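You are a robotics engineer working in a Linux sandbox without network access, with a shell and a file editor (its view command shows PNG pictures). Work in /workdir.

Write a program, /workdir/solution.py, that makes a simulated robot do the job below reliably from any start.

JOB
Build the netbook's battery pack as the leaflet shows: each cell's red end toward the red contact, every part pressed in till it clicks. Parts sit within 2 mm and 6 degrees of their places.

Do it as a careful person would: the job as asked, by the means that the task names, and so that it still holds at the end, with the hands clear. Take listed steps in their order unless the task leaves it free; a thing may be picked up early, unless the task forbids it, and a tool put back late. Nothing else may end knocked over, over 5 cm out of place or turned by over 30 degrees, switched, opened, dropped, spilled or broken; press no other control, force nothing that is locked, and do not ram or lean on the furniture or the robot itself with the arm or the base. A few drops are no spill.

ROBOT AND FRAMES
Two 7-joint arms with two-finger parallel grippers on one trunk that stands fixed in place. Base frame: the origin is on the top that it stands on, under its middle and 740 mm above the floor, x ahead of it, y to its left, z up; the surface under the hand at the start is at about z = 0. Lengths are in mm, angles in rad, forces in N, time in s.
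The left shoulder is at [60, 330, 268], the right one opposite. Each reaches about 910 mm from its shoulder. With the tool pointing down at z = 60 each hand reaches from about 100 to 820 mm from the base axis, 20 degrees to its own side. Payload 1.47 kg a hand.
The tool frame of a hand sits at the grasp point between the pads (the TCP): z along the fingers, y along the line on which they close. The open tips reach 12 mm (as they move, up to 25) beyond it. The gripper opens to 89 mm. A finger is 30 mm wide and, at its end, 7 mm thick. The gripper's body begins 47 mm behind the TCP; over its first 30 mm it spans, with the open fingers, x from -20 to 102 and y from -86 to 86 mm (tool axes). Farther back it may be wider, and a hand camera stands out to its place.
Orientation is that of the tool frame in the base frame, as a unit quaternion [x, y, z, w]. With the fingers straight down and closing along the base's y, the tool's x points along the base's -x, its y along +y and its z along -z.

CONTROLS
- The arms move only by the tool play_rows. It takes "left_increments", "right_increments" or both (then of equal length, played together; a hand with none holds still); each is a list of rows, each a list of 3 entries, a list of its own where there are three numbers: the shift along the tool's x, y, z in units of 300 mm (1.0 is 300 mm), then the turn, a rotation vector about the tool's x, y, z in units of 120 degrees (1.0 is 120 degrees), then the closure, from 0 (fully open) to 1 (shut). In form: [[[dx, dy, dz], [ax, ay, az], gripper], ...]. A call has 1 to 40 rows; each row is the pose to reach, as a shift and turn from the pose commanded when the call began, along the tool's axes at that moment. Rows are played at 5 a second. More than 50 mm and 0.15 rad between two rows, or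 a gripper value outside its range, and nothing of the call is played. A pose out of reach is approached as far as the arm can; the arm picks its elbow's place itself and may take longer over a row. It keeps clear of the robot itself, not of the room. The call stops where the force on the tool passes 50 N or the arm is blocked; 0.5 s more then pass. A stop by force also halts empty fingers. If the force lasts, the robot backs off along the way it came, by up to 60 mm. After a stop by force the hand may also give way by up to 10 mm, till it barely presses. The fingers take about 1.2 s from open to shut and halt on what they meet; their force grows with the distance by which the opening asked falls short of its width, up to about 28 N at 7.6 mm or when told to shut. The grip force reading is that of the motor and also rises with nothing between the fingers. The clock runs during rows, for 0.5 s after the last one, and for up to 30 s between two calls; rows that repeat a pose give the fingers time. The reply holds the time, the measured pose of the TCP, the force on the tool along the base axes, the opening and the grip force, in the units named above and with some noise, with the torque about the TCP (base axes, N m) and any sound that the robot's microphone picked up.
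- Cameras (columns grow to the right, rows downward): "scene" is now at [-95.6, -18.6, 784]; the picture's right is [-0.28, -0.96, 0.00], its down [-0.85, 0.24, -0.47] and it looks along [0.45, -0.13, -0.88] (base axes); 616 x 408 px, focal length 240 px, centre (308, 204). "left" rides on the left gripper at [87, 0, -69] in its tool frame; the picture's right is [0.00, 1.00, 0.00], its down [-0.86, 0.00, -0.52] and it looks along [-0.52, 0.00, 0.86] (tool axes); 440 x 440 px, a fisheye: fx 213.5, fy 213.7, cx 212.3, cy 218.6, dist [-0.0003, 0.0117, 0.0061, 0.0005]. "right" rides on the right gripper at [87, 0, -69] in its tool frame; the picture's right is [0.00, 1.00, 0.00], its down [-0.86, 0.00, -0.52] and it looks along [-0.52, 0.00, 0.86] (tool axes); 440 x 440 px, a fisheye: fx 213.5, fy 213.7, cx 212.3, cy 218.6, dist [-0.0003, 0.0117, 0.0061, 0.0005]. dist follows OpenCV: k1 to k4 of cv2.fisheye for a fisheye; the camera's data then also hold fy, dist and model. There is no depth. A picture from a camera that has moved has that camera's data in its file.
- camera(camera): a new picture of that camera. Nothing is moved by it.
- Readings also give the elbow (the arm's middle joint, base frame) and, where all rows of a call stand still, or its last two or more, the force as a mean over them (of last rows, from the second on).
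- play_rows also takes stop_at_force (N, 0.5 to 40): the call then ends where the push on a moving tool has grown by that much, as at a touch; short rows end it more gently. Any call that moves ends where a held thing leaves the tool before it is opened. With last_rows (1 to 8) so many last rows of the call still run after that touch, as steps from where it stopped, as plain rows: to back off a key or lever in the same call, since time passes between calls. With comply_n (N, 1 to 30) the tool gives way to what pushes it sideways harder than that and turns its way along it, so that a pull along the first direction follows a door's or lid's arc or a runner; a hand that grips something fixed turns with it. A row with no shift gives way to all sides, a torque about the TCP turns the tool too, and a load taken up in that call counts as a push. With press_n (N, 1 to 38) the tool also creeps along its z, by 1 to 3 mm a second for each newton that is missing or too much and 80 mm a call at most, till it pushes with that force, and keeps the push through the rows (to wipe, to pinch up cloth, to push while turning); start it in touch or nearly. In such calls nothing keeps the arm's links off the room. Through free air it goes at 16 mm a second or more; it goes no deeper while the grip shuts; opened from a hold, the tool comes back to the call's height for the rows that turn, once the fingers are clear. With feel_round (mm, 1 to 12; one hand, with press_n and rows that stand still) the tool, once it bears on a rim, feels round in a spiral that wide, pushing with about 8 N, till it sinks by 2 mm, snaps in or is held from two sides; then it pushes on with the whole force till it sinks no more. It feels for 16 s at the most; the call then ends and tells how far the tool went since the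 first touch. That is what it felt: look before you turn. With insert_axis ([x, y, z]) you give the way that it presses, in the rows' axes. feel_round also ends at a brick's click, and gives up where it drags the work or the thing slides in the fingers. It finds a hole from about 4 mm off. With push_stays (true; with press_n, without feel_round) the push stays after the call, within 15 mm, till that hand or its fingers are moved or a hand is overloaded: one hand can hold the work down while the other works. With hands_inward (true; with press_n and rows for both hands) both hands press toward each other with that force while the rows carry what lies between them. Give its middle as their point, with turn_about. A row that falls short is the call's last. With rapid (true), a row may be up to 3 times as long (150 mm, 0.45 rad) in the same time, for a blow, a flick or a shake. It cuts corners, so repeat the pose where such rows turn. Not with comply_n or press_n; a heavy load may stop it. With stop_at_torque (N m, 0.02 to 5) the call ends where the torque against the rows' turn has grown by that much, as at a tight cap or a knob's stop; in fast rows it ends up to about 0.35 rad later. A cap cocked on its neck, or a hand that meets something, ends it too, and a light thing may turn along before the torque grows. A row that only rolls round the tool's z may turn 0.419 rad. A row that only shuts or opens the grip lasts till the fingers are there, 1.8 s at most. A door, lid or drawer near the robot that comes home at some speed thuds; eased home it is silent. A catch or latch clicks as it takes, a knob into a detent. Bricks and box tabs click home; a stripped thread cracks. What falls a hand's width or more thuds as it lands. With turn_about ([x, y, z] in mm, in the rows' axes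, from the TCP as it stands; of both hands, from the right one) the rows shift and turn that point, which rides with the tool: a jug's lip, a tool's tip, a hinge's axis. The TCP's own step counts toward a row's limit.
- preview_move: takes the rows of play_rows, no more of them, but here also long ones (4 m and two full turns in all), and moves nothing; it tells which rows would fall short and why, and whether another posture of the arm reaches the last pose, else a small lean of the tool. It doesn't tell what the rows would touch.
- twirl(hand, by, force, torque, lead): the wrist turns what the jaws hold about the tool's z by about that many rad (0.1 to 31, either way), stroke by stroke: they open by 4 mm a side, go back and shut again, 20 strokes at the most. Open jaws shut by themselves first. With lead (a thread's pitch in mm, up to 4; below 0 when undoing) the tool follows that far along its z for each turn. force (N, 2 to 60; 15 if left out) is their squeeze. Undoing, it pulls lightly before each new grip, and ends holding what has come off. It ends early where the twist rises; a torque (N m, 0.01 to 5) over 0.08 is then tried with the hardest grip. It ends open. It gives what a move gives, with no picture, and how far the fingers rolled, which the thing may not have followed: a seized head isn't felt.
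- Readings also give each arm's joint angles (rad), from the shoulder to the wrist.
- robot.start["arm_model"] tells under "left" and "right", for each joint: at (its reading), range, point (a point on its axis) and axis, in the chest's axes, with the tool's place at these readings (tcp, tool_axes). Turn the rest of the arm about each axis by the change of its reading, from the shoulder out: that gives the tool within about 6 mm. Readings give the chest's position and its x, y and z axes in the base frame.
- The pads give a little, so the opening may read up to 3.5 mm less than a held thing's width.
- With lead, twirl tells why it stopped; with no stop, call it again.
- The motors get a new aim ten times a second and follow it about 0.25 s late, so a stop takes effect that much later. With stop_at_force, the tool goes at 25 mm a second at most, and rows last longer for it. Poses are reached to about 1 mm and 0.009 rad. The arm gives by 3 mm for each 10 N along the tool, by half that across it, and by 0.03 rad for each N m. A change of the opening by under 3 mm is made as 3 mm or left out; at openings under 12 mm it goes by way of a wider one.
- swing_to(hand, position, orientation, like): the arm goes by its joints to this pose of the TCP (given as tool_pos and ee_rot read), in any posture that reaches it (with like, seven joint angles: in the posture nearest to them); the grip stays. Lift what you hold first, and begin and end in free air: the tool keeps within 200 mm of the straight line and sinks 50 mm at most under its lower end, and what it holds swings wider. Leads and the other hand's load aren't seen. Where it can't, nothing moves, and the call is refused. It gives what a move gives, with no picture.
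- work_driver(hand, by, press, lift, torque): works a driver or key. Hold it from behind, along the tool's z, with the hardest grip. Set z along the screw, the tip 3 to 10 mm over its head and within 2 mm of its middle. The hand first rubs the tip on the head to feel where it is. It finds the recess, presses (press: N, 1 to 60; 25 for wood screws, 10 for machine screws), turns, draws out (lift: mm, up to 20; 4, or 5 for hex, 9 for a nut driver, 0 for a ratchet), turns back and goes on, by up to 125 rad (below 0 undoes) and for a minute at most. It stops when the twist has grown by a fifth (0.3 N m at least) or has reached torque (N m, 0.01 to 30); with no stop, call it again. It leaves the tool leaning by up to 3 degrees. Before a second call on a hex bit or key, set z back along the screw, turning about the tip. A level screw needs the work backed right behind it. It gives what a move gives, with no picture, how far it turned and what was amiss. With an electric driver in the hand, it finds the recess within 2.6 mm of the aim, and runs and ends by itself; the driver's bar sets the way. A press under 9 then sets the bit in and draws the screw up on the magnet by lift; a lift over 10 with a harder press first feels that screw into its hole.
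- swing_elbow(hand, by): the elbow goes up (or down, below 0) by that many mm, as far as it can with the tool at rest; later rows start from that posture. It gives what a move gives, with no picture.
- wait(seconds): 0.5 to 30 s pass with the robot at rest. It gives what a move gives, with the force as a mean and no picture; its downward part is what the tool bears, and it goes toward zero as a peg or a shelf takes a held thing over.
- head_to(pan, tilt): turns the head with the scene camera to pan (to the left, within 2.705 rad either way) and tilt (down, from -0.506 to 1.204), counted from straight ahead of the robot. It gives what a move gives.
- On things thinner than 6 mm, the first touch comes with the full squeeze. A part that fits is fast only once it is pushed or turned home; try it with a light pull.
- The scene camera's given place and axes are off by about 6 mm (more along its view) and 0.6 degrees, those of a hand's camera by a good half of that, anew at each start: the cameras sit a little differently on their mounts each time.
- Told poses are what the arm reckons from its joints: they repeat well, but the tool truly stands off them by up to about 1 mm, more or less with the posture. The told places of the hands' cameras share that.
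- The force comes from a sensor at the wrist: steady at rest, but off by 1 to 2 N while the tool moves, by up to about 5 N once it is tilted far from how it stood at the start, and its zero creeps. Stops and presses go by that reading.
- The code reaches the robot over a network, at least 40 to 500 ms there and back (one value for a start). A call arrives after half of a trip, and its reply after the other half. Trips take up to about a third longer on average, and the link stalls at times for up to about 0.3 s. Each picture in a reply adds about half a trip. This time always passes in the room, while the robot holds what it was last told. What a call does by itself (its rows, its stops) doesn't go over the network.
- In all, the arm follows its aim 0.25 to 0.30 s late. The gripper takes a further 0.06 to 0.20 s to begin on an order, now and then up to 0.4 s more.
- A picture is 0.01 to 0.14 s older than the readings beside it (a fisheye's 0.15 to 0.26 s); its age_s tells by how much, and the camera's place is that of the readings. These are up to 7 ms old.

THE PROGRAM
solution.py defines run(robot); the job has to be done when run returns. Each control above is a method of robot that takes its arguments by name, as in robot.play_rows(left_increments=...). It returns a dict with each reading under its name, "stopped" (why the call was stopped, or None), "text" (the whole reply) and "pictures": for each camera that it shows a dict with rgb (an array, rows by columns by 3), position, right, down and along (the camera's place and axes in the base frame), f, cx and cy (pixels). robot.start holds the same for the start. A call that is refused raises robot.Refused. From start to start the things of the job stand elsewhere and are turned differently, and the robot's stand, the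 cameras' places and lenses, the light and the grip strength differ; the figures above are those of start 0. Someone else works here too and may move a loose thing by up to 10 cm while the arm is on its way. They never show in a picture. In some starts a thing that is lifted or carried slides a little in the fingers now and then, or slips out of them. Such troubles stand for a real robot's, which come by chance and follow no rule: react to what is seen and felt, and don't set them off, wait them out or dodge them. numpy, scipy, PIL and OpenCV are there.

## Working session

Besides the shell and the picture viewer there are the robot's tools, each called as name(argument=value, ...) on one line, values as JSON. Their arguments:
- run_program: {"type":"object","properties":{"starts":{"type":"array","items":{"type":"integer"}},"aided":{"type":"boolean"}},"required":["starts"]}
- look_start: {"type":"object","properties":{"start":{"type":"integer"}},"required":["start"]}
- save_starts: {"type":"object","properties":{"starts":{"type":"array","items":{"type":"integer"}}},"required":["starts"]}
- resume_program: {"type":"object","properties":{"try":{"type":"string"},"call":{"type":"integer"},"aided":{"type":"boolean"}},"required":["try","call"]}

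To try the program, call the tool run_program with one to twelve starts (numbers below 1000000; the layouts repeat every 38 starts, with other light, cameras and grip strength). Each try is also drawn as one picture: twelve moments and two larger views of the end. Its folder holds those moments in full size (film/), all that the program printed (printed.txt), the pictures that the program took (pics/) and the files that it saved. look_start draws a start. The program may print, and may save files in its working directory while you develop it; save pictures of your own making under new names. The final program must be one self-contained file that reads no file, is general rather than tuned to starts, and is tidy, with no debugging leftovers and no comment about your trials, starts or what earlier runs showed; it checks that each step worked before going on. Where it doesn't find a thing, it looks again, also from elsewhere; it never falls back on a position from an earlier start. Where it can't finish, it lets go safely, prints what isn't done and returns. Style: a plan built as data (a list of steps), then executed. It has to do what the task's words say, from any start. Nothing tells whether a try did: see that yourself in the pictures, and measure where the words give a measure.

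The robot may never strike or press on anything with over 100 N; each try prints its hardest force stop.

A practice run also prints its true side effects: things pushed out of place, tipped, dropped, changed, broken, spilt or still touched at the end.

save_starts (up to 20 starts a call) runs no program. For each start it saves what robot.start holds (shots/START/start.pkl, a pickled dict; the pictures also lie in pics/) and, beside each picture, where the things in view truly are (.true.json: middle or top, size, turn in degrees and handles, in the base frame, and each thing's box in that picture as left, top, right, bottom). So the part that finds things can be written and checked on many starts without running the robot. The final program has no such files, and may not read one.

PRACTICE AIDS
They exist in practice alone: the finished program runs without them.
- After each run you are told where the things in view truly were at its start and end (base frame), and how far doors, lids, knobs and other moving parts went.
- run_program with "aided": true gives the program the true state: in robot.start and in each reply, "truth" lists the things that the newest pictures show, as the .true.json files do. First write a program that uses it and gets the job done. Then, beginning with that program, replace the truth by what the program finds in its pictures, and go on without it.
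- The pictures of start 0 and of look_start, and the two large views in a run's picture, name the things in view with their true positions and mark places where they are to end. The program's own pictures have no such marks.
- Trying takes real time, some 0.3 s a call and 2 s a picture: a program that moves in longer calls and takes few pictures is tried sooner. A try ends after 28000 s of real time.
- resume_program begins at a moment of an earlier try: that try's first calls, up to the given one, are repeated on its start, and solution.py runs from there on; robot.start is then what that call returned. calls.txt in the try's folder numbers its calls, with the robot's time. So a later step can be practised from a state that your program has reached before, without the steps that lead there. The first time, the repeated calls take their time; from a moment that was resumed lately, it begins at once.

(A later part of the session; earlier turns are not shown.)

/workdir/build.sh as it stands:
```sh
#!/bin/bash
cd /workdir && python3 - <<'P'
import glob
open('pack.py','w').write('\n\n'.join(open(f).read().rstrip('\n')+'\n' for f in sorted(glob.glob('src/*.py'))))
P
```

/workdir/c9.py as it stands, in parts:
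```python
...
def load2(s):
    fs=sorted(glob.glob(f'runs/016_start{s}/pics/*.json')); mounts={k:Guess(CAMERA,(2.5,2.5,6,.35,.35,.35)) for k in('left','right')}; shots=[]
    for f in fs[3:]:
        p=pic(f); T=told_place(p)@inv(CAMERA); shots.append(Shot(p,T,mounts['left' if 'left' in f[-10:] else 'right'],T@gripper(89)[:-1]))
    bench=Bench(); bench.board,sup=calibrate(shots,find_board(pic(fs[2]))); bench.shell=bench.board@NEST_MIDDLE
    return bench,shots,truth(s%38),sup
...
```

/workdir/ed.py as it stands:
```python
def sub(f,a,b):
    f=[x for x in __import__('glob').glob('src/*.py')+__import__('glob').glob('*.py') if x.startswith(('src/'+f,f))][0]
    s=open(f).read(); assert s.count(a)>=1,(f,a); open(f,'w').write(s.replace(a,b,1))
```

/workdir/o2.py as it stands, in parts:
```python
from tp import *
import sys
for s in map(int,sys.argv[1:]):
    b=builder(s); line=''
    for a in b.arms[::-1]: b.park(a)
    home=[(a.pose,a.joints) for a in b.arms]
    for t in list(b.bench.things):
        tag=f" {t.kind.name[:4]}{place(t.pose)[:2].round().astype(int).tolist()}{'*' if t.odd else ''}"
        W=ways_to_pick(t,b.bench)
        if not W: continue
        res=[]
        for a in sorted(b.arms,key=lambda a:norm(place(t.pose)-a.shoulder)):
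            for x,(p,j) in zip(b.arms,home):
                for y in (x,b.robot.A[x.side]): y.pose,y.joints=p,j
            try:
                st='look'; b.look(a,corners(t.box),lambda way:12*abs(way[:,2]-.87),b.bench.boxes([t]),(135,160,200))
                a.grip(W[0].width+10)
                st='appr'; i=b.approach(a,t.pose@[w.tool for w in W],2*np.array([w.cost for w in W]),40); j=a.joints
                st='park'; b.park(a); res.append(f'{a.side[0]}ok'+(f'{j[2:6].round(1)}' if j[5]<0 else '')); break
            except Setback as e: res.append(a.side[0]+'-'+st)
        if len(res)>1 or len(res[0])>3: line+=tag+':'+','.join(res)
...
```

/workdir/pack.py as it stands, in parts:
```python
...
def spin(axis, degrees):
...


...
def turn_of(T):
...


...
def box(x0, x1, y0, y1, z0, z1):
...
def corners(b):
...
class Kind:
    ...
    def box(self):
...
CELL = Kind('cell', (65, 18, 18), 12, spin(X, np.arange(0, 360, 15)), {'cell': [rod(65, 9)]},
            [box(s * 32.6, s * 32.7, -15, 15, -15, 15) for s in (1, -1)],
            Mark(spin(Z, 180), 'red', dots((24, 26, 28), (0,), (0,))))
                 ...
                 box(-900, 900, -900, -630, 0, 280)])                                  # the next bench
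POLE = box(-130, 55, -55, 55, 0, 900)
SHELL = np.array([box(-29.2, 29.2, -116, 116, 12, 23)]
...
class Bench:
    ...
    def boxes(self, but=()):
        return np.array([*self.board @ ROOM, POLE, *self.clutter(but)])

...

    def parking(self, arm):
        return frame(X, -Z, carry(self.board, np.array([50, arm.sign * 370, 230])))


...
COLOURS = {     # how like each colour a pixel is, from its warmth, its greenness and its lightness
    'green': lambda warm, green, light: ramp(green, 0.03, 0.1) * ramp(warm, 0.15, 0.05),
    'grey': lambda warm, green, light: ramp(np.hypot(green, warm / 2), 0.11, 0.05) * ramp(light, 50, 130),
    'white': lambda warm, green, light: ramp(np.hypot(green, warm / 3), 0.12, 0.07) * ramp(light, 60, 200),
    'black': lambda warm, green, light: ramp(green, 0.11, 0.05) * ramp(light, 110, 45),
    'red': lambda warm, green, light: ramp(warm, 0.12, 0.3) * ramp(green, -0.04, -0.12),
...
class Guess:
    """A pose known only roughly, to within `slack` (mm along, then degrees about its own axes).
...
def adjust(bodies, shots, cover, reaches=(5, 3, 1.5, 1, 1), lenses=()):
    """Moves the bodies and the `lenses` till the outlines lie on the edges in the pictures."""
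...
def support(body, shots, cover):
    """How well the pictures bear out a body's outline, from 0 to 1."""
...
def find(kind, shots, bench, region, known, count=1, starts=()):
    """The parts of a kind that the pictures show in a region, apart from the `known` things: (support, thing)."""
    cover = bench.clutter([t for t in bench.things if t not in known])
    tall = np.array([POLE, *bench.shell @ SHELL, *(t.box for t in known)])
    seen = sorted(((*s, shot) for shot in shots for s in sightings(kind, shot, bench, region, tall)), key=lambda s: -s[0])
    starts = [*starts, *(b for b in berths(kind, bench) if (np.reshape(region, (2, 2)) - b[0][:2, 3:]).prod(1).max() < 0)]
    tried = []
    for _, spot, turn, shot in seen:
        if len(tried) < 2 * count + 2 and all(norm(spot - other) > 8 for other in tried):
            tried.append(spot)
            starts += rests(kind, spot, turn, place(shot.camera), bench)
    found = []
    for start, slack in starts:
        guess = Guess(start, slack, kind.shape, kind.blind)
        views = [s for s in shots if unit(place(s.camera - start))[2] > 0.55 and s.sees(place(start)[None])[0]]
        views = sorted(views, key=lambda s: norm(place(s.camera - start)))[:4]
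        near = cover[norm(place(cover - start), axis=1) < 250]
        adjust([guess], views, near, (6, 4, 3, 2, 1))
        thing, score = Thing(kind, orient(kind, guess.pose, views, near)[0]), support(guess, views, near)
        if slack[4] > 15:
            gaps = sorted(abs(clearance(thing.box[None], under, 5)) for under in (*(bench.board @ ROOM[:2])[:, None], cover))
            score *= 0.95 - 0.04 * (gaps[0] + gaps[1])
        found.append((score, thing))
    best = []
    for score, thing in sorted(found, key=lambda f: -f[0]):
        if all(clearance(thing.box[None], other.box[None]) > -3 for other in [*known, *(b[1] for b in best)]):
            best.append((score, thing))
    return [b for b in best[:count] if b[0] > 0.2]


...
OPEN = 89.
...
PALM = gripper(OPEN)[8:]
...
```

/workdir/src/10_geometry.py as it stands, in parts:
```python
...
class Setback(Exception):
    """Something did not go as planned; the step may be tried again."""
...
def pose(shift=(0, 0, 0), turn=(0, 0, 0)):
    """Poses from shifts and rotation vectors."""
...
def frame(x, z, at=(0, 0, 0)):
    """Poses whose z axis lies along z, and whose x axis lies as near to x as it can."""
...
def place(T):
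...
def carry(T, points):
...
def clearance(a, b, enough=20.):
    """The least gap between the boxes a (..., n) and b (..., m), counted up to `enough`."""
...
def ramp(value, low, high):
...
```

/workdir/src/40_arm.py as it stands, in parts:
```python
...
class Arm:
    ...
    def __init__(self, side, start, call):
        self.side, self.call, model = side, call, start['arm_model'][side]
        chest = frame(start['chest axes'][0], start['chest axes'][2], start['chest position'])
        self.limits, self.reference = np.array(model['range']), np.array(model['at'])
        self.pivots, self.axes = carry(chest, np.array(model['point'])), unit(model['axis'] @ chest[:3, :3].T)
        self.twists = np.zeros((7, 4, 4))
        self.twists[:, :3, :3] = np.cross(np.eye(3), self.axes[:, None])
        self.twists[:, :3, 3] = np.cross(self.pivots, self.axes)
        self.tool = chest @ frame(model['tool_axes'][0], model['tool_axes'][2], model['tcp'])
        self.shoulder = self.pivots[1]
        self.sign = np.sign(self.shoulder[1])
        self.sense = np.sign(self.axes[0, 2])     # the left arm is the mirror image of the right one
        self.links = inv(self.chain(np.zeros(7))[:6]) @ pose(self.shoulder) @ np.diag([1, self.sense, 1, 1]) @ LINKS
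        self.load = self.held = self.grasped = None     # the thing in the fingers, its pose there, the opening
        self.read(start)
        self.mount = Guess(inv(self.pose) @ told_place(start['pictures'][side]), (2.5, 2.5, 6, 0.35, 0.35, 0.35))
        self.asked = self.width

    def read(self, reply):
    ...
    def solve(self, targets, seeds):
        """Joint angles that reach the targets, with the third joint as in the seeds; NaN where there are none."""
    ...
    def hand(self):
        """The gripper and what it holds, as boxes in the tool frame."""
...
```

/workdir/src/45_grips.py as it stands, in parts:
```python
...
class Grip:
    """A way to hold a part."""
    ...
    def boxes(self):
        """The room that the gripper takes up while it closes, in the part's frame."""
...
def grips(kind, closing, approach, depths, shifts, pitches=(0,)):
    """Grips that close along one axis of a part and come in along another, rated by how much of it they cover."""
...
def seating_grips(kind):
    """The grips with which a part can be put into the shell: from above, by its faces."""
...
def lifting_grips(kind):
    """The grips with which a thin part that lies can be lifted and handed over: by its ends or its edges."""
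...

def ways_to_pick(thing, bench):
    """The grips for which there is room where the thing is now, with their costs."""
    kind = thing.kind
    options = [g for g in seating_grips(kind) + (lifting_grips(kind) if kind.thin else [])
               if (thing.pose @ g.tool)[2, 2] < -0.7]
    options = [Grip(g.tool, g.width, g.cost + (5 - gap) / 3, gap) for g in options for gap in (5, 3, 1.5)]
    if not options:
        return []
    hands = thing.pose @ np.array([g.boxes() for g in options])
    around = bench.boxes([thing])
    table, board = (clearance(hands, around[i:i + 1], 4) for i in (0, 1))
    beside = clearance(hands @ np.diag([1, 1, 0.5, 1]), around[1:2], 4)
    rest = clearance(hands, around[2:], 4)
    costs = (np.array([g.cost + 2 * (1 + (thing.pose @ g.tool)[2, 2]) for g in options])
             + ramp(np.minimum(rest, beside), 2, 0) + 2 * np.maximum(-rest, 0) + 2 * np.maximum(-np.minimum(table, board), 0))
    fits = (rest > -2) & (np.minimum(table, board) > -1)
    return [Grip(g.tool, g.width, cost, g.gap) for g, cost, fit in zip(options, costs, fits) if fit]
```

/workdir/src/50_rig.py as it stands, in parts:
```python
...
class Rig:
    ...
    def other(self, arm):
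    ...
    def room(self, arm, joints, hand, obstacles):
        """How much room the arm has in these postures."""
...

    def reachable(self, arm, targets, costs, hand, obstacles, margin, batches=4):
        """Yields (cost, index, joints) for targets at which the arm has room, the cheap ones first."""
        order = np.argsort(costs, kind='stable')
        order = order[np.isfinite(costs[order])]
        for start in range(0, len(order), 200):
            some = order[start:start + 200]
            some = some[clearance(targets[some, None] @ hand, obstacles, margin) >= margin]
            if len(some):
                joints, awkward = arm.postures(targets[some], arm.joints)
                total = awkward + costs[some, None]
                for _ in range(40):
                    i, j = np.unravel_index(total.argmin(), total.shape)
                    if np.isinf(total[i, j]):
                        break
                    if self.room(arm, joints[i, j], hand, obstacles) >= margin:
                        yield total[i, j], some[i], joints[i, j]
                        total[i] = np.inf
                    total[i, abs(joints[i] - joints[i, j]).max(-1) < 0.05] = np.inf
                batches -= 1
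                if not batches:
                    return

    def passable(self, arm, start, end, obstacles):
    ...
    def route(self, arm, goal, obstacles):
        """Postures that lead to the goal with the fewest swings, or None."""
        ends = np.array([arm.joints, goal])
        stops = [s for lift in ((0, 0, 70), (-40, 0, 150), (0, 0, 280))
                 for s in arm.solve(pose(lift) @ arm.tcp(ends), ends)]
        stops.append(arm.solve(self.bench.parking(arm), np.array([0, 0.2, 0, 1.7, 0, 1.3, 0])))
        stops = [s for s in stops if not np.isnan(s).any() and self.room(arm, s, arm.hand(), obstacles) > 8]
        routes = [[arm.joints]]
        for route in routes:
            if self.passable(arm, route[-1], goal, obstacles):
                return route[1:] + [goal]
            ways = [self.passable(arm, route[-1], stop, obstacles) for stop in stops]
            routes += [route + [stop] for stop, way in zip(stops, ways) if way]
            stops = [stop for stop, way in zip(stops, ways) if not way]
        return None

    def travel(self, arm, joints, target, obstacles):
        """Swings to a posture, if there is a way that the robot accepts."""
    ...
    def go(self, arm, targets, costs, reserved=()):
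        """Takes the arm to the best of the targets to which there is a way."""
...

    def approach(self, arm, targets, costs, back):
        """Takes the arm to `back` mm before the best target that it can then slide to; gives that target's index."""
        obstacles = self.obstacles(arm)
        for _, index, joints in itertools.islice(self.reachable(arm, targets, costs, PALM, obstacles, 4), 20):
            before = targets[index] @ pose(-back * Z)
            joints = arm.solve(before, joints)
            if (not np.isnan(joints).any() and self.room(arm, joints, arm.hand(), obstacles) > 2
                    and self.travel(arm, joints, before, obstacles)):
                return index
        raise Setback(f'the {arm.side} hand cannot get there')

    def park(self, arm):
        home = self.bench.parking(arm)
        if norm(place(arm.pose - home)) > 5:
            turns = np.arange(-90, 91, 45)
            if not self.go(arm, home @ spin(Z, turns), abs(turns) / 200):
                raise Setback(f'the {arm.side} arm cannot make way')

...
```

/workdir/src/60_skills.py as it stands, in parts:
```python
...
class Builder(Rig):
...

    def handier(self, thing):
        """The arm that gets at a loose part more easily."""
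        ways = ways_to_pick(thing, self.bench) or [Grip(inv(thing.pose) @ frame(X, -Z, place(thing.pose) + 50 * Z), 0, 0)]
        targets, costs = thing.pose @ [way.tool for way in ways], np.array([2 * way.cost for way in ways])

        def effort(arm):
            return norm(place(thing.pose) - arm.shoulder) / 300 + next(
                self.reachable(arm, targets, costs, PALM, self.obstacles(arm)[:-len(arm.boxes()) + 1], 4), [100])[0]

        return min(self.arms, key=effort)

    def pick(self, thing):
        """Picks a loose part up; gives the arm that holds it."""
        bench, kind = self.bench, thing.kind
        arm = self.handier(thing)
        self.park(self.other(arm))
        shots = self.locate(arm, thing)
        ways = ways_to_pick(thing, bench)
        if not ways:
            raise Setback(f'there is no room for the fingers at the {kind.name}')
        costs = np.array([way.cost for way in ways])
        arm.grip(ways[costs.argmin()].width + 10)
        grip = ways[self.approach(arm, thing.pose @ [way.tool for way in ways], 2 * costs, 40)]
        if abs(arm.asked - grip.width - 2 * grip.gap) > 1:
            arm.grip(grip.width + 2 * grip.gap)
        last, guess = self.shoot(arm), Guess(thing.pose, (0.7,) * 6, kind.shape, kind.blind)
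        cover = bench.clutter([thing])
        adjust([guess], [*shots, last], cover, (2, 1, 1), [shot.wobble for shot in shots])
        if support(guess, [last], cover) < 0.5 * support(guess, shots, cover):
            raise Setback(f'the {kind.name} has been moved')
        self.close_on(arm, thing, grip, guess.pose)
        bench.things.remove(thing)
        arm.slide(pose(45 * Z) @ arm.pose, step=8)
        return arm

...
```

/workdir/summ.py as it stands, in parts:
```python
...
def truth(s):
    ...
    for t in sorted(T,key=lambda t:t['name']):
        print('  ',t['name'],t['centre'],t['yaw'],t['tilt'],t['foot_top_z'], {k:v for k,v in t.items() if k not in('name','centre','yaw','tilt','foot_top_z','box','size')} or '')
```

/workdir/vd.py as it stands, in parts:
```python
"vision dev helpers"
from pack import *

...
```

View /tmp/a.png

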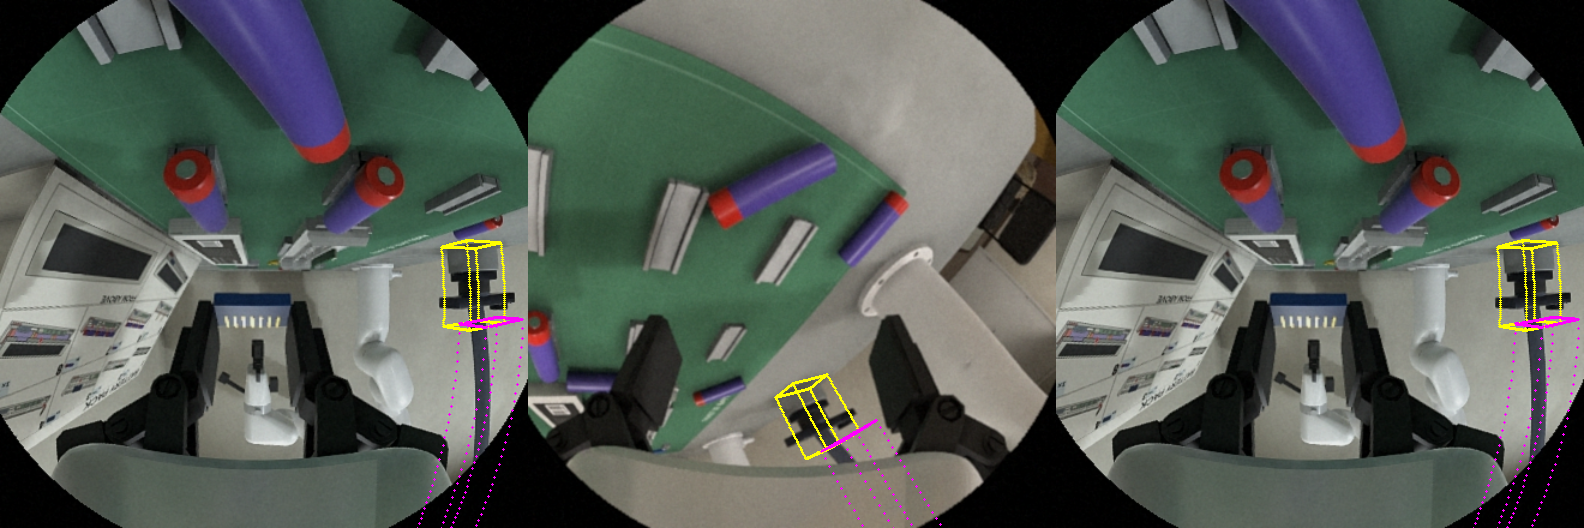

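```bash
cd /workdir && export OMP_NUM_THREADS=1 OPENBLAS_NUM_THREADS=1 && python3 - <<'EOF'
from ed import sub
sub('20','POLE = box(-130, 55, -55, 55, 0, 900)','POLE = np.array([box(-100, 80, -35, 35, 0, 125), box(-130, 0, -30, 30, 0, 900)])')
sub('20','ROOM, POLE, *self','ROOM, *POLE, *self')
sub('30','np.array([POLE, ','np.array([*POLE, ')
sub('20','''    def parking(self, arm):
        return frame(X, -Z, carry(self.board, np.array([50, arm.sign * 370, 230])))''','')
sub('40','''        self.load = self.held''','''        self.parking = frame(X, -Z, self.shoulder + (270, 0, 160))
        self.load = self.held''')
sub('50','self.bench.parking(arm), np','arm.parking, np')
sub('50','''        home = self.bench.parking(arm)
        if norm(place(arm.pose - home)) > 5:
            turns = np.arange(-90, 91, 45)
            if not self.go(arm, home @ spin''','''        if norm(place(arm.pose - arm.parking)) > 5:
            turns = np.arange(-90, 91, 45)
            if not self.go(arm, arm.parking @ spin''')
sub('50',', margin, batches=4):',', margin):')
sub('50','''                batches -= 1
                if not batches:
                    return
''','')
s=open('src/50_rig.py').read()
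a=s.index('    def approach('); b=s.index('    def park(')
s=s[:a]+'''    def openings(self, arm, targets, costs, back, obstacles):
        """Yields (cost, index, joints) for postures `back` mm before targets that the arm can then slide to."""
        for cost, index, joints in self.reachable(arm, targets, costs, PALM, obstacles, 4):
            joints = arm.solve(targets[index] @ pose(-back * Z), joints)
            if not np.isnan(joints).any() and self.room(arm, joints, PALM, obstacles) > 4:
                yield cost, index, joints

    def approach(self, arm, targets, costs, back):
        """Takes the arm to `back` mm before the best of the targets; gives that target's index."""
        obstacles = self.obstacles(arm)
        for _, index, joints in itertools.islice(self.openings(arm, targets, costs, back, obstacles), 60):
            if (self.room(arm, joints, arm.hand(), obstacles) > 2
                    and self.travel(arm, joints, targets[index] @ pose(-back * Z), obstacles)):
                return index
        raise Setback(f'the {arm.side} hand cannot get there')

'''+s[b:]
open('src/50_rig.py','w').write(s)
s=open('src/45_grips.py').read()
a=s.index('def ways_to_pick(')
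s=s[:a]+'''@cache
def spare_grips(kind):
    """Grips that are only good for taking a part out of an awkward place and laying it down elsewhere."""
    found, size = [], np.array(kind.size)
    for closing, approach in itertools.product((X, Y, Z), (Y, -Y, Z, -Z) if kind.thin else (-Z,)):
        width, height, breadth = closing @ size, abs(approach) @ size, abs(np.cross(closing, approach)) @ size
        if breadth and width < OPEN - 15:
            shifts = np.linspace(-1, 1, 7) * (min(breadth / 4, 25) if breadth > 20 else 12)
            found += grips(kind, closing, approach, (height - 0.3, 0.7 * height), shifts, range(-45, 46, 15))
    return [Grip(turn @ g.tool, g.width, 7 + g.cost) for g in found for turn in (kind.turns if kind is CELL else [np.eye(4)])]


def ways_to_pick(thing, bench):
    """The grips for which there is room where the thing is now, with their costs there."""
    kind, around, ways = thing.kind, bench.boxes([thing]), []
    options = [g for g in seating_grips(kind) + spare_grips(kind) + (lifting_grips(kind) if kind.thin else [])
               if (thing.pose @ g.tool)[2, 2] < -0.7]
    around = around[[clearance(thing.box[None], b[None], 120) < 120 or i < 2 for i, b in enumerate(around)]]
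    for gap in (5, 3, 1.5):
        options = [Grip(g.tool, g.width, g.cost, gap) for g in options]
        hands = thing.pose @ np.array([g.boxes() for g in options]).reshape(len(options), -1, 4, 4)
        under, beside = clearance(hands, around[:2], 4), clearance(hands, around[2:], 4)
        flank = np.minimum(beside, clearance(hands @ np.diag([1, 1, 0.5, 1]), around[1:2], 4))
        costs = (5 - gap) / 3 + ramp(flank, 2, 0) + 2 * np.maximum(-beside, 0) + 2 * np.maximum(-under, 0)
        ways += [Grip(g.tool, g.width, g.cost + cost + 2 * (1 + (thing.pose @ g.tool)[2, 2]), gap)
                 for g, cost, fits in zip(options, costs, (beside > -1) & (under > -1)) if fits]
        options = [g for g, cost in zip(options, costs) if cost > (5 - gap) / 3 + 0.6]
        if not options:
            break
    return ways
'''
open('src/45_grips.py','w').write(s)
s=open('src/60_skills.py').read()
a=s.index('    def handier('); b=s.index('    def pick(')
s=s[:a]+'''    def handier(self, thing):
        """The arms in the order of the ease with which they get at a loose part."""
        ways = ways_to_pick(thing, self.bench)
        targets = thing.pose @ np.reshape([way.tool for way in ways], (-1, 4, 4))
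        costs = np.array([2 * way.cost for way in ways])

        def effort(arm):
            obstacles = np.concatenate([self.bench.boxes(), self.other(arm).boxes()[:1]])
            return norm(place(thing.pose) - arm.shoulder) / 40 + next(self.openings(arm, targets, costs, 40, obstacles), [99])[0]

        return sorted(self.arms, key=effort)

'''+s[b:]
s=s.replace('self.handier(thing)\n','self.handier(thing)[0]\n')
open('src/60_skills.py','w').write(s)
sub('o2','sorted(b.arms,key=lambda a:norm(place(t.pose)-a.shoulder))','b.handier(t)')
sub('o2',"if not W: continue","if not W: line+=tag+':NOWAY'; continue")
sub('o2',"res.append(f'{a.side[0]}ok'+","res.append(f'{a.side[0]}ok'+('FAR' if a.sign*t.pose[1,3]<-60 else '')+(f'c{W[i].cost:.0f}' if W[i].cost>6 else '')+")
EOF
./build.sh; (python3 o2.py $(seq 0 18) > /tmp/o2a.txt 2>&1 &) ; time timeout 560 python3 o2.py $(seq 19 37) > /tmp/o2b.txt 2>&1; sleep 15; cat /tmp/o2a.txt /tmp/o2b.txt
```

```text
0  red [333, 157]:lokc6 cell[452, -419]*:rokc8[-0.7  3.  -0.4 -0.2] prot[266, 253]:r-park,l-appr blad[127, 38]:lokc10
1  cell[400, -201]:rokc8
2  blac[416, 148]:lokc6 yell[417, 248]:lokc7 cell[175, -166]:rokc7 cell[227, -402]:rokc8
3  cell[471, -398]:rokc8 cell[183, -213]:rokc8
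4  cell[193, -180]:rokc8 cell[208, -371]:rokc8
5  cell[192, -350]:rokc8
7  cell[215, -368]:rokc8
8  blac[322, 56]:lokc7 yell[496, 230]*:l-park,rokFAR cell[221, -230]:rokc8 cell[132, -65]:lokFAR
9  cell[218, -303]:rokc8
10  yell[420, 53]:lokc8 cell[167, -327]:l-park,rokc11 blad[200, 189]:rokFAR
11  yell[466, 169]:lokc8
12  yell[450, 30]*:NOWAY cell[116, -223]:rokc9
13  cell[399, -365]:rokc7 cell[202, -322]:rokc8 cell[207, -235]:rokc8
14  yell[453, 150]:lokc7 cell[203, -298]:l-park,rokc8
15  yell[490, 305]*:lok[ 0.7  2.9  0.4 -0.3]
16  cell[271, -417]:rokc8 blad[141, 263]:r-park,l-appr
17  blad[198, 169]:lokc8
19  cell[175, -261]*:lokFAR
20  yell[475, 214]:rokFAR
21  cell[230, -325]:rokc8
22  yell[454, 160]:NOWAY cell[179, -484]:rokc8 blad[116, 127]:lokc11
23  cell[158, -258]:rokc8
24  red [293, 356]:lokc9
25  blac[435, 197]:rokFAR red [279, 352]:lokc9 cell[189, -215]:lokFAR cell[227, -356]:l-park,rokc8
26  yell[506, 207]:NOWAY cell[210, -172]:rokc8 blad[200, 233]:rokFAR
27  cell[500, -224]:r-park,lokFAR blad[194, 164]:lokc8
28  cell[194, -225]:lokFAR
30  cell[164, -293]:rokc10
31  cell[184, 201]:lokc8 blad[167, 120]:rokFAR
32  red [487, 273]:r-park,l-appr cell[216, -386]:l-park,rokc8
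33  blac[390, 103]:lokc6 cell[198, -289]:rokc8
34  yell[315, 265]:r-park,lok cell[158, -310]:r-appr,l-park
35  cell[355, -441]:rokc8 cell[144, -195]:rokc8 cell[45, -184]:lokFARc8 blad[116, -16]:rokc9
36  cell[227, -368]:rokc8
37  cell[209, -339]:l-park,rokc8
real	8m18.686s
user	7m40.833s
sys	0m28.722s
```

```bash
cd /workdir && export OMP_NUM_THREADS=1 OPENBLAS_NUM_THREADS=1 && python3 - <<'EOF'
from summ import *
L=[]
for s in range(38):
    T=truth(s); b=np.array([t for t in T if t['name'].startswith('green')][0]['centre']); l=[t for t in T if 'leaflet' in t['name']][0]
    L.append([*(np.array(l['centre'])-b)[:2],l['yaw']])
    for t in T:
        c=np.array(t['centre'])-b
        if c[0]>135 and 'leaflet' not in t['name']: print(s,t['name'],c[:2],t['centre'][2],t['yaw'],t['tilt'],t['foot_top_z'],'leaflet',L[-1][:2].__repr__().replace('np.float64',''),l['yaw'])
print(l['size'],np.min(L,0),np.max(L,0))
EOF
```

```text
0 lithium cell [ 162. -274.] 18.0 176.0 21 [-2.0, 38.0] leaflet [(275.0), (15.0)] -90.0
1 black contact [142. 204.] 15.0 8.0 90 [12.0, 17.0] leaflet [(274.0), (24.0)] -89.0
2 lithium cell [ 148. -349.] 21.0 151.0 11 [10.0, 32.0] leaflet [(265.0), (0.0)] -90.0
3 lithium cell [ 181. -303.] 9.0 83.0 56 [-3.0, 22.0] leaflet [(275.0), (12.0)] -91.0
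6 protection board [147. 373.] 15.0 112.0 90 [12.0, 19.0] leaflet [(269.0), (45.0)] -88.0
7 red contact [141. 368.] 15.0 40.0 90 [12.0, 17.0] leaflet [(265.0), (0.0)] -90.0
7 lithium cell [ 145. -289.] 21.0 81.0 11 [10.0, 32.0] leaflet [(265.0), (0.0)] -90.0
8 link contact [156. 325.] 11.0 0.0 64 [0.0, 23.0] leaflet [(265.0), (0.0)] -90.0
10 lithium cell [ 136. -261.] 21.0 -4.0 11 [10.0, 32.0] leaflet [(267.0), (4.0)] -89.0
11 black contact [148.  45.] 15.0 2.0 90 [12.0, 17.0] leaflet [(269.0), (-3.0)] -91.0
11 protection board [155. 349.] 14.0 173.0 91 [0.0, 29.0] leaflet [(269.0), (-3.0)] -91.0
12 link contact [160. 125.] 10.0 -1.0 0 [0.0, 19.0] leaflet [(266.0), (9.0)] -90.0
12 link contact [150. 343.] 15.0 -5.0 90 [12.0, 17.0] leaflet [(266.0), (9.0)] -90.0
13 link contact [157. 316.] 11.0 0.0 62 [0.0, 22.0] leaflet [(265.0), (0.0)] -90.0
13 lithium cell [ 141. -240.] 21.0 -11.0 11 [10.0, 32.0] leaflet [(265.0), (0.0)] -90.0
14 red contact [142. 300.] 15.0 0.0 90 [12.0, 17.0] leaflet [(273.0), (-10.0)] -89.0
14 lithium cell [ 143. -336.] 21.0 -103.0 10 [10.0, 32.0] leaflet [(273.0), (-10.0)] -89.0
15 link contact [150. 300.] 15.0 0.0 90 [12.0, 17.0] leaflet [(270.0), (-21.0)] -90.0
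19 link contact [146. 272.] 15.0 8.0 90 [12.0, 17.0] leaflet [(265.0), (0.0)] -90.0
19 red contact [156. 359.] 12.0 0.0 103 [0.0, 24.0] leaflet [(265.0), (0.0)] -90.0
19 lithium cell [ 142. -374.] 21.0 -42.0 11 [10.0, 32.0] leaflet [(265.0), (0.0)] -90.0
20 lithium cell [ 144. -273.] 21.0 116.0 11 [10.0, 32.0] leaflet [(265.0), (0.0)] -90.0
21 link contact [149. 361.] 15.0 -28.0 90 [12.0, 17.0] leaflet [(273.0), (16.0)] -90.0
21 lithium cell [ 299. -366.] 9.0 -91.0 162 [-2.0, 21.0] leaflet [(273.0), (16.0)] -90.0
22 link contact [147. 101.] 15.0 8.0 90 [12.0, 17.0] leaflet [(265.0), (0.0)] -90.0
22 link contact [164. 305.] 3.0 135.0 90 [0.0, 5.0] leaflet [(265.0), (0.0)] -90.0
23 link contact [161. 341.] 3.0 104.0 90 [0.0, 5.0] leaflet [(265.0), (0.0)] -90.0
23 red contact [146. 282.] 15.0 -8.0 90 [12.0, 17.0] leaflet [(265.0), (0.0)] -90.0
23 lithium cell [ 139. -313.] 21.0 -79.0 11 [10.0, 32.0] leaflet [(265.0), (0.0)] -90.0
25 black contact [145. 192.] 15.0 -12.0 90 [12.0, 17.0] leaflet [(266.0), (69.0)] -90.0
26 link contact [166. 252.] 3.0 178.0 90 [0.0, 5.0] leaflet [(269.0), (-59.0)] -89.0
26 lithium cell [ 154. -350.] 20.0 -165.0 22 [-1.0, 42.0] leaflet [(269.0), (-59.0)] -89.0
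27 red contact [146. 358.] 15.0 -27.0 90 [12.0, 17.0] leaflet [(263.0), (-41.0)] -90.0
27 lithium cell [ 160. -179.] 9.0 90.0 34 [-4.0, 22.0] leaflet [(263.0), (-41.0)] -90.0
28 lithium cell [ 145. -247.] 21.0 179.0 11 [10.0, 32.0] leaflet [(271.0), (6.0)] -89.0
29 black contact [138. 210.] 15.0 -42.0 90 [12.0, 17.0] leaflet [(267.0), (-24.0)] -90.0
29 lithium cell [ 145. -326.] 21.0 93.0 5 [11.0, 31.0] leaflet [(267.0), (-24.0)] -90.0
32 red contact [147. 318.] 15.0 -12.0 90 [12.0, 17.0] leaflet [(265.0), (0.0)] -90.0
34 lithium cell [ 141. -327.] 21.0 161.0 11 [10.0, 32.0] leaflet [(272.0), (31.0)] -91.0
35 link contact [136. 184.] 15.0 17.0 90 [12.0, 17.0] leaflet [(269.0), (11.0)] -91.0
35 link contact [158. 275.] 12.0 0.0 86 [0.0, 23.0] leaflet [(269.0), (11.0)] -91.0
35 lithium cell [ 161. -349.] 18.0 174.0 27 [-3.0, 39.0] leaflet [(269.0), (11.0)] -91.0
37 protection board [152. 267.] 15.0 31.0 96 [0.0, 30.0] leaflet [(265.0), (0.0)] -90.0
[420.0, 193.0, 265.0] [263. -59. -91.] [275.  69. -88.]
```

look_start(start=26)

```text
time_s: 0.0
left_tool_pos: [366.6, 137.6, 349.3]
left_ee_rot: [-0.003, 1.0, -0.003, -0.001]
left_ft_force: [-0.2, 0.3, -0.1]
left_wrist_torque: [-0.04, -0.03, 0.0]
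left_width: 88.7
left_grip_force: 0.0
left_joint angles: [1.072, -0.435, -0.4, 2.075, -0.159, 1.468, -2.416]
left_elbow: [39.9, 410.2, 554.0]
right_tool_pos: [357.6, -159.9, 337.0]
right_ee_rot: [0.0, 1.0, 0.0, 0.0]
right_ft_force: [0.0, 0.1, 0.0]
right_wrist_torque: [-0.01, 0.0, 0.0]
right_width: 88.7
right_grip_force: 0.0
right_joint angles: [1.031, -0.506, -0.387, 2.162, -0.187, 1.456, -2.431]
right_elbow: [25.9, -426.0, 548.1]
chest position: [0.0, 0.0, 268.0]
chest axes: [[1.0, -0.0002, 0.0], [0.0002, 1.0, 0.0], [0.0, 0.0, 1.0]]
head pan, tilt: [-0.208, 1.068]
pictures: runs/019_start26/pics/000_scene.png, runs/019_start26/pics/000_right.png, runs/019_start26/pics/000_left.png
```

```bash
cd /workdir && python3 -c "
import cv2,numpy as np
ims=[cv2.imread(f'shots/{s}/pics/000_left.png') for s in (26,22,12)]
cv2.imwrite('/tmp/a.png',np.hstack([cv2.resize(i,None,fx=1.3,fy=1.3,interpolation=cv2.INTER_CUBIC) for i in ims]))"
```

```text
(no output)
```

View /tmp/a.png

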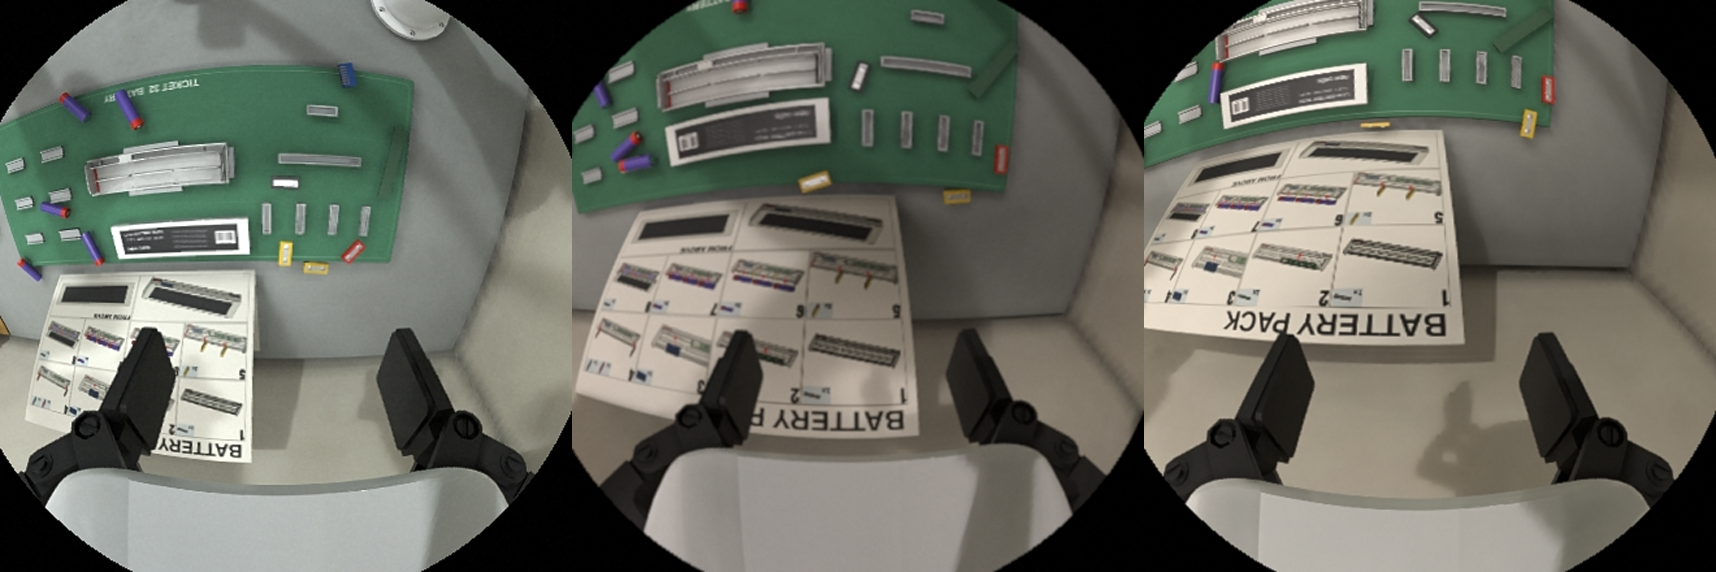

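```bash
cd /workdir && export OMP_NUM_THREADS=1 OPENBLAS_NUM_THREADS=1 && cat > o5.py <<'EOF'
from c9 import *
import pack
COLOURS['paper']=lambda warm,green,light: ramp(warm,-0.01,0.02)*ramp(green,0.06,0.03)*ramp(light,80,200)
LEAF=spin(Y,20)@box(0,0.1,-210,210,0,282)
ims=[]
for s in map(int,sys.argv[1:]):
    bench,shots,TT,sup=load2(s); B=bench.board; l=[t for t in TT if 'leaflet' in t['name']][0]; line=''
    for col in('white','paper'):
        t0=time.time(); R=[]
        for y in range(-90,91,30):
            g=Guess(B@pose((172,y,0)),(10,30,.01,.01,.01,2),{col:[corners(LEAF)]}); adjust([g],shots,(),(20,12,8,4,2)); R.append((support(g,shots,()),g))
        R.sort(key=lambda r:-r[0]); g=R[0][1]
        line+=f" {col} {R[0][0]:.2f} {carry(g.pose,np.array([96.5,0,133]))-l['centre']} yaw{np.degrees(turn_of(g.pose)[2])-90-l['yaw']:.1f} next {[round(r[0],2) for r in R if abs(r[1].pose[1,3]-g.pose[1,3])>8][:1]} {time.time()-t0:.0f}s"
    print(s,line.replace('np.float64',''),flush=True)
EOF
python3 o5.py 0 1 48 50 51 16 > /tmp/a.txt & python3 o5.py 18 25 28 70 33 73; wait; cat /tmp/a.txt
```

```text
Traceback (most recent call last):
  File "/workdir/o5.py", line 7, in <module>
    bench,shots,TT,sup=load2(s); B=bench.board; l=[t for t in TT if 'leaflet' in t['name']][0]; line=''
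                       ~~~~~^^^
  File "/workdir/c9.py", line 8, in load2
    fs=sorted(glob.glob(f'runs/016_start{s}/pics/*.json')); mounts={k:Guess(CAMERA,(2.5,2.5,6,.35,.35,.35)) for k in('left','right')}; shots=[]
              ^^^^
NameError: name 'glob' is not defined. Did you forget to import 'glob'?
Traceback (most recent call last):
  File "/workdir/o5.py", line 7, in <module>
    bench,shots,TT,sup=load2(s); B=bench.board; l=[t for t in TT if 'leaflet' in t['name']][0]; line=''
                       ~~~~~^^^
  File "/workdir/c9.py", line 8, in load2
    fs=sorted(glob.glob(f'runs/016_start{s}/pics/*.json')); mounts={k:Guess(CAMERA,(2.5,2.5,6,.35,.35,.35)) for k in('left','right')}; shots=[]
              ^^^^
NameError: name 'glob' is not defined. Did you forget to import 'glob'?
```

```bash
cd /workdir && export OMP_NUM_THREADS=1 OPENBLAS_NUM_THREADS=1 && sed -i 's/^from pack import \*/from pack import *\nimport glob,pickle/' vd.py; python3 o5.py 0 1 48 50 51 16 > /tmp/a.txt & python3 o5.py 18 25 28 70 33 73; wait; cat /tmp/a.txt
```

```text
18  white 0.25 [ 3.7  -1.08  0.  ] yaw0.3 next [(0.19)] 1s paper 0.28 [ 3.67 -1.    0.  ] yaw0.3 next [(0.21)] 1s
25  white 0.30 [ 4.31  0.6  -0.01] yaw0.1 next [(0.15)] 1s paper 0.33 [ 4.29  0.58 -0.01] yaw0.1 next [(0.21)] 1s
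28  white 0.25 [ 3.94 -0.97 -0.  ] yaw0.4 next [(0.19)] 1s paper 0.29 [ 3.92 -0.77 -0.  ] yaw0.4 next [(0.24)] 1s
70  white 0.22 [ 4.4  -0.2   0.01] yaw0.1 next [(0.18)] 1s paper 0.24 [ 4.29 -0.8   0.01] yaw0.1 next [(0.19)] 1s
33  white 0.21 [ 3.65 -2.56  0.  ] yaw-0.2 next [(0.16)] 1s paper 0.24 [ 3.59 -1.56  0.  ] yaw-0.1 next [(0.18)] 1s
73  white 0.25 [ 4.86 -0.49  0.  ] yaw-0.0 next [(0.19)] 1s paper 0.28 [ 4.9  -0.41  0.  ] yaw0.0 next [(0.19)] 1s
0  white 0.27 [ 3.69 -0.83 -0.01] yaw-0.3 next [(0.22)] 1s paper 0.31 [ 3.76 -1.   -0.01] yaw-0.4 next [(0.25)] 1s
1  white 0.25 [ 4.63  0.13 -0.  ] yaw-0.3 next [(0.18)] 1s paper 0.30 [ 4.62  0.63 -0.  ] yaw-0.1 next [(0.21)] 1s
48  white 0.27 [ 4.12 -0.59  0.  ] yaw-0.2 next [(0.19)] 1s paper 0.30 [ 4.12 -0.38  0.  ] yaw-0.2 next [(0.21)] 1s
50  white 0.24 [ 4.56 -1.31 -0.  ] yaw0.1 next [(0.19)] 1s paper 0.28 [ 4.56 -0.9  -0.01] yaw0.1 next [(0.19)] 1s
51  white 0.26 [ 3.57 -1.43 -0.  ] yaw-0.2 next [(0.21)] 1s paper 0.29 [ 3.67 -1.32 -0.  ] yaw-0.1 next [(0.23)] 1s
16  white 0.26 [ 4.98  0.77 -0.  ] yaw0.4 next [(0.18)] 1s paper 0.28 [ 5.02  1.26 -0.  ] yaw0.4 next [(0.2)] 1s
```

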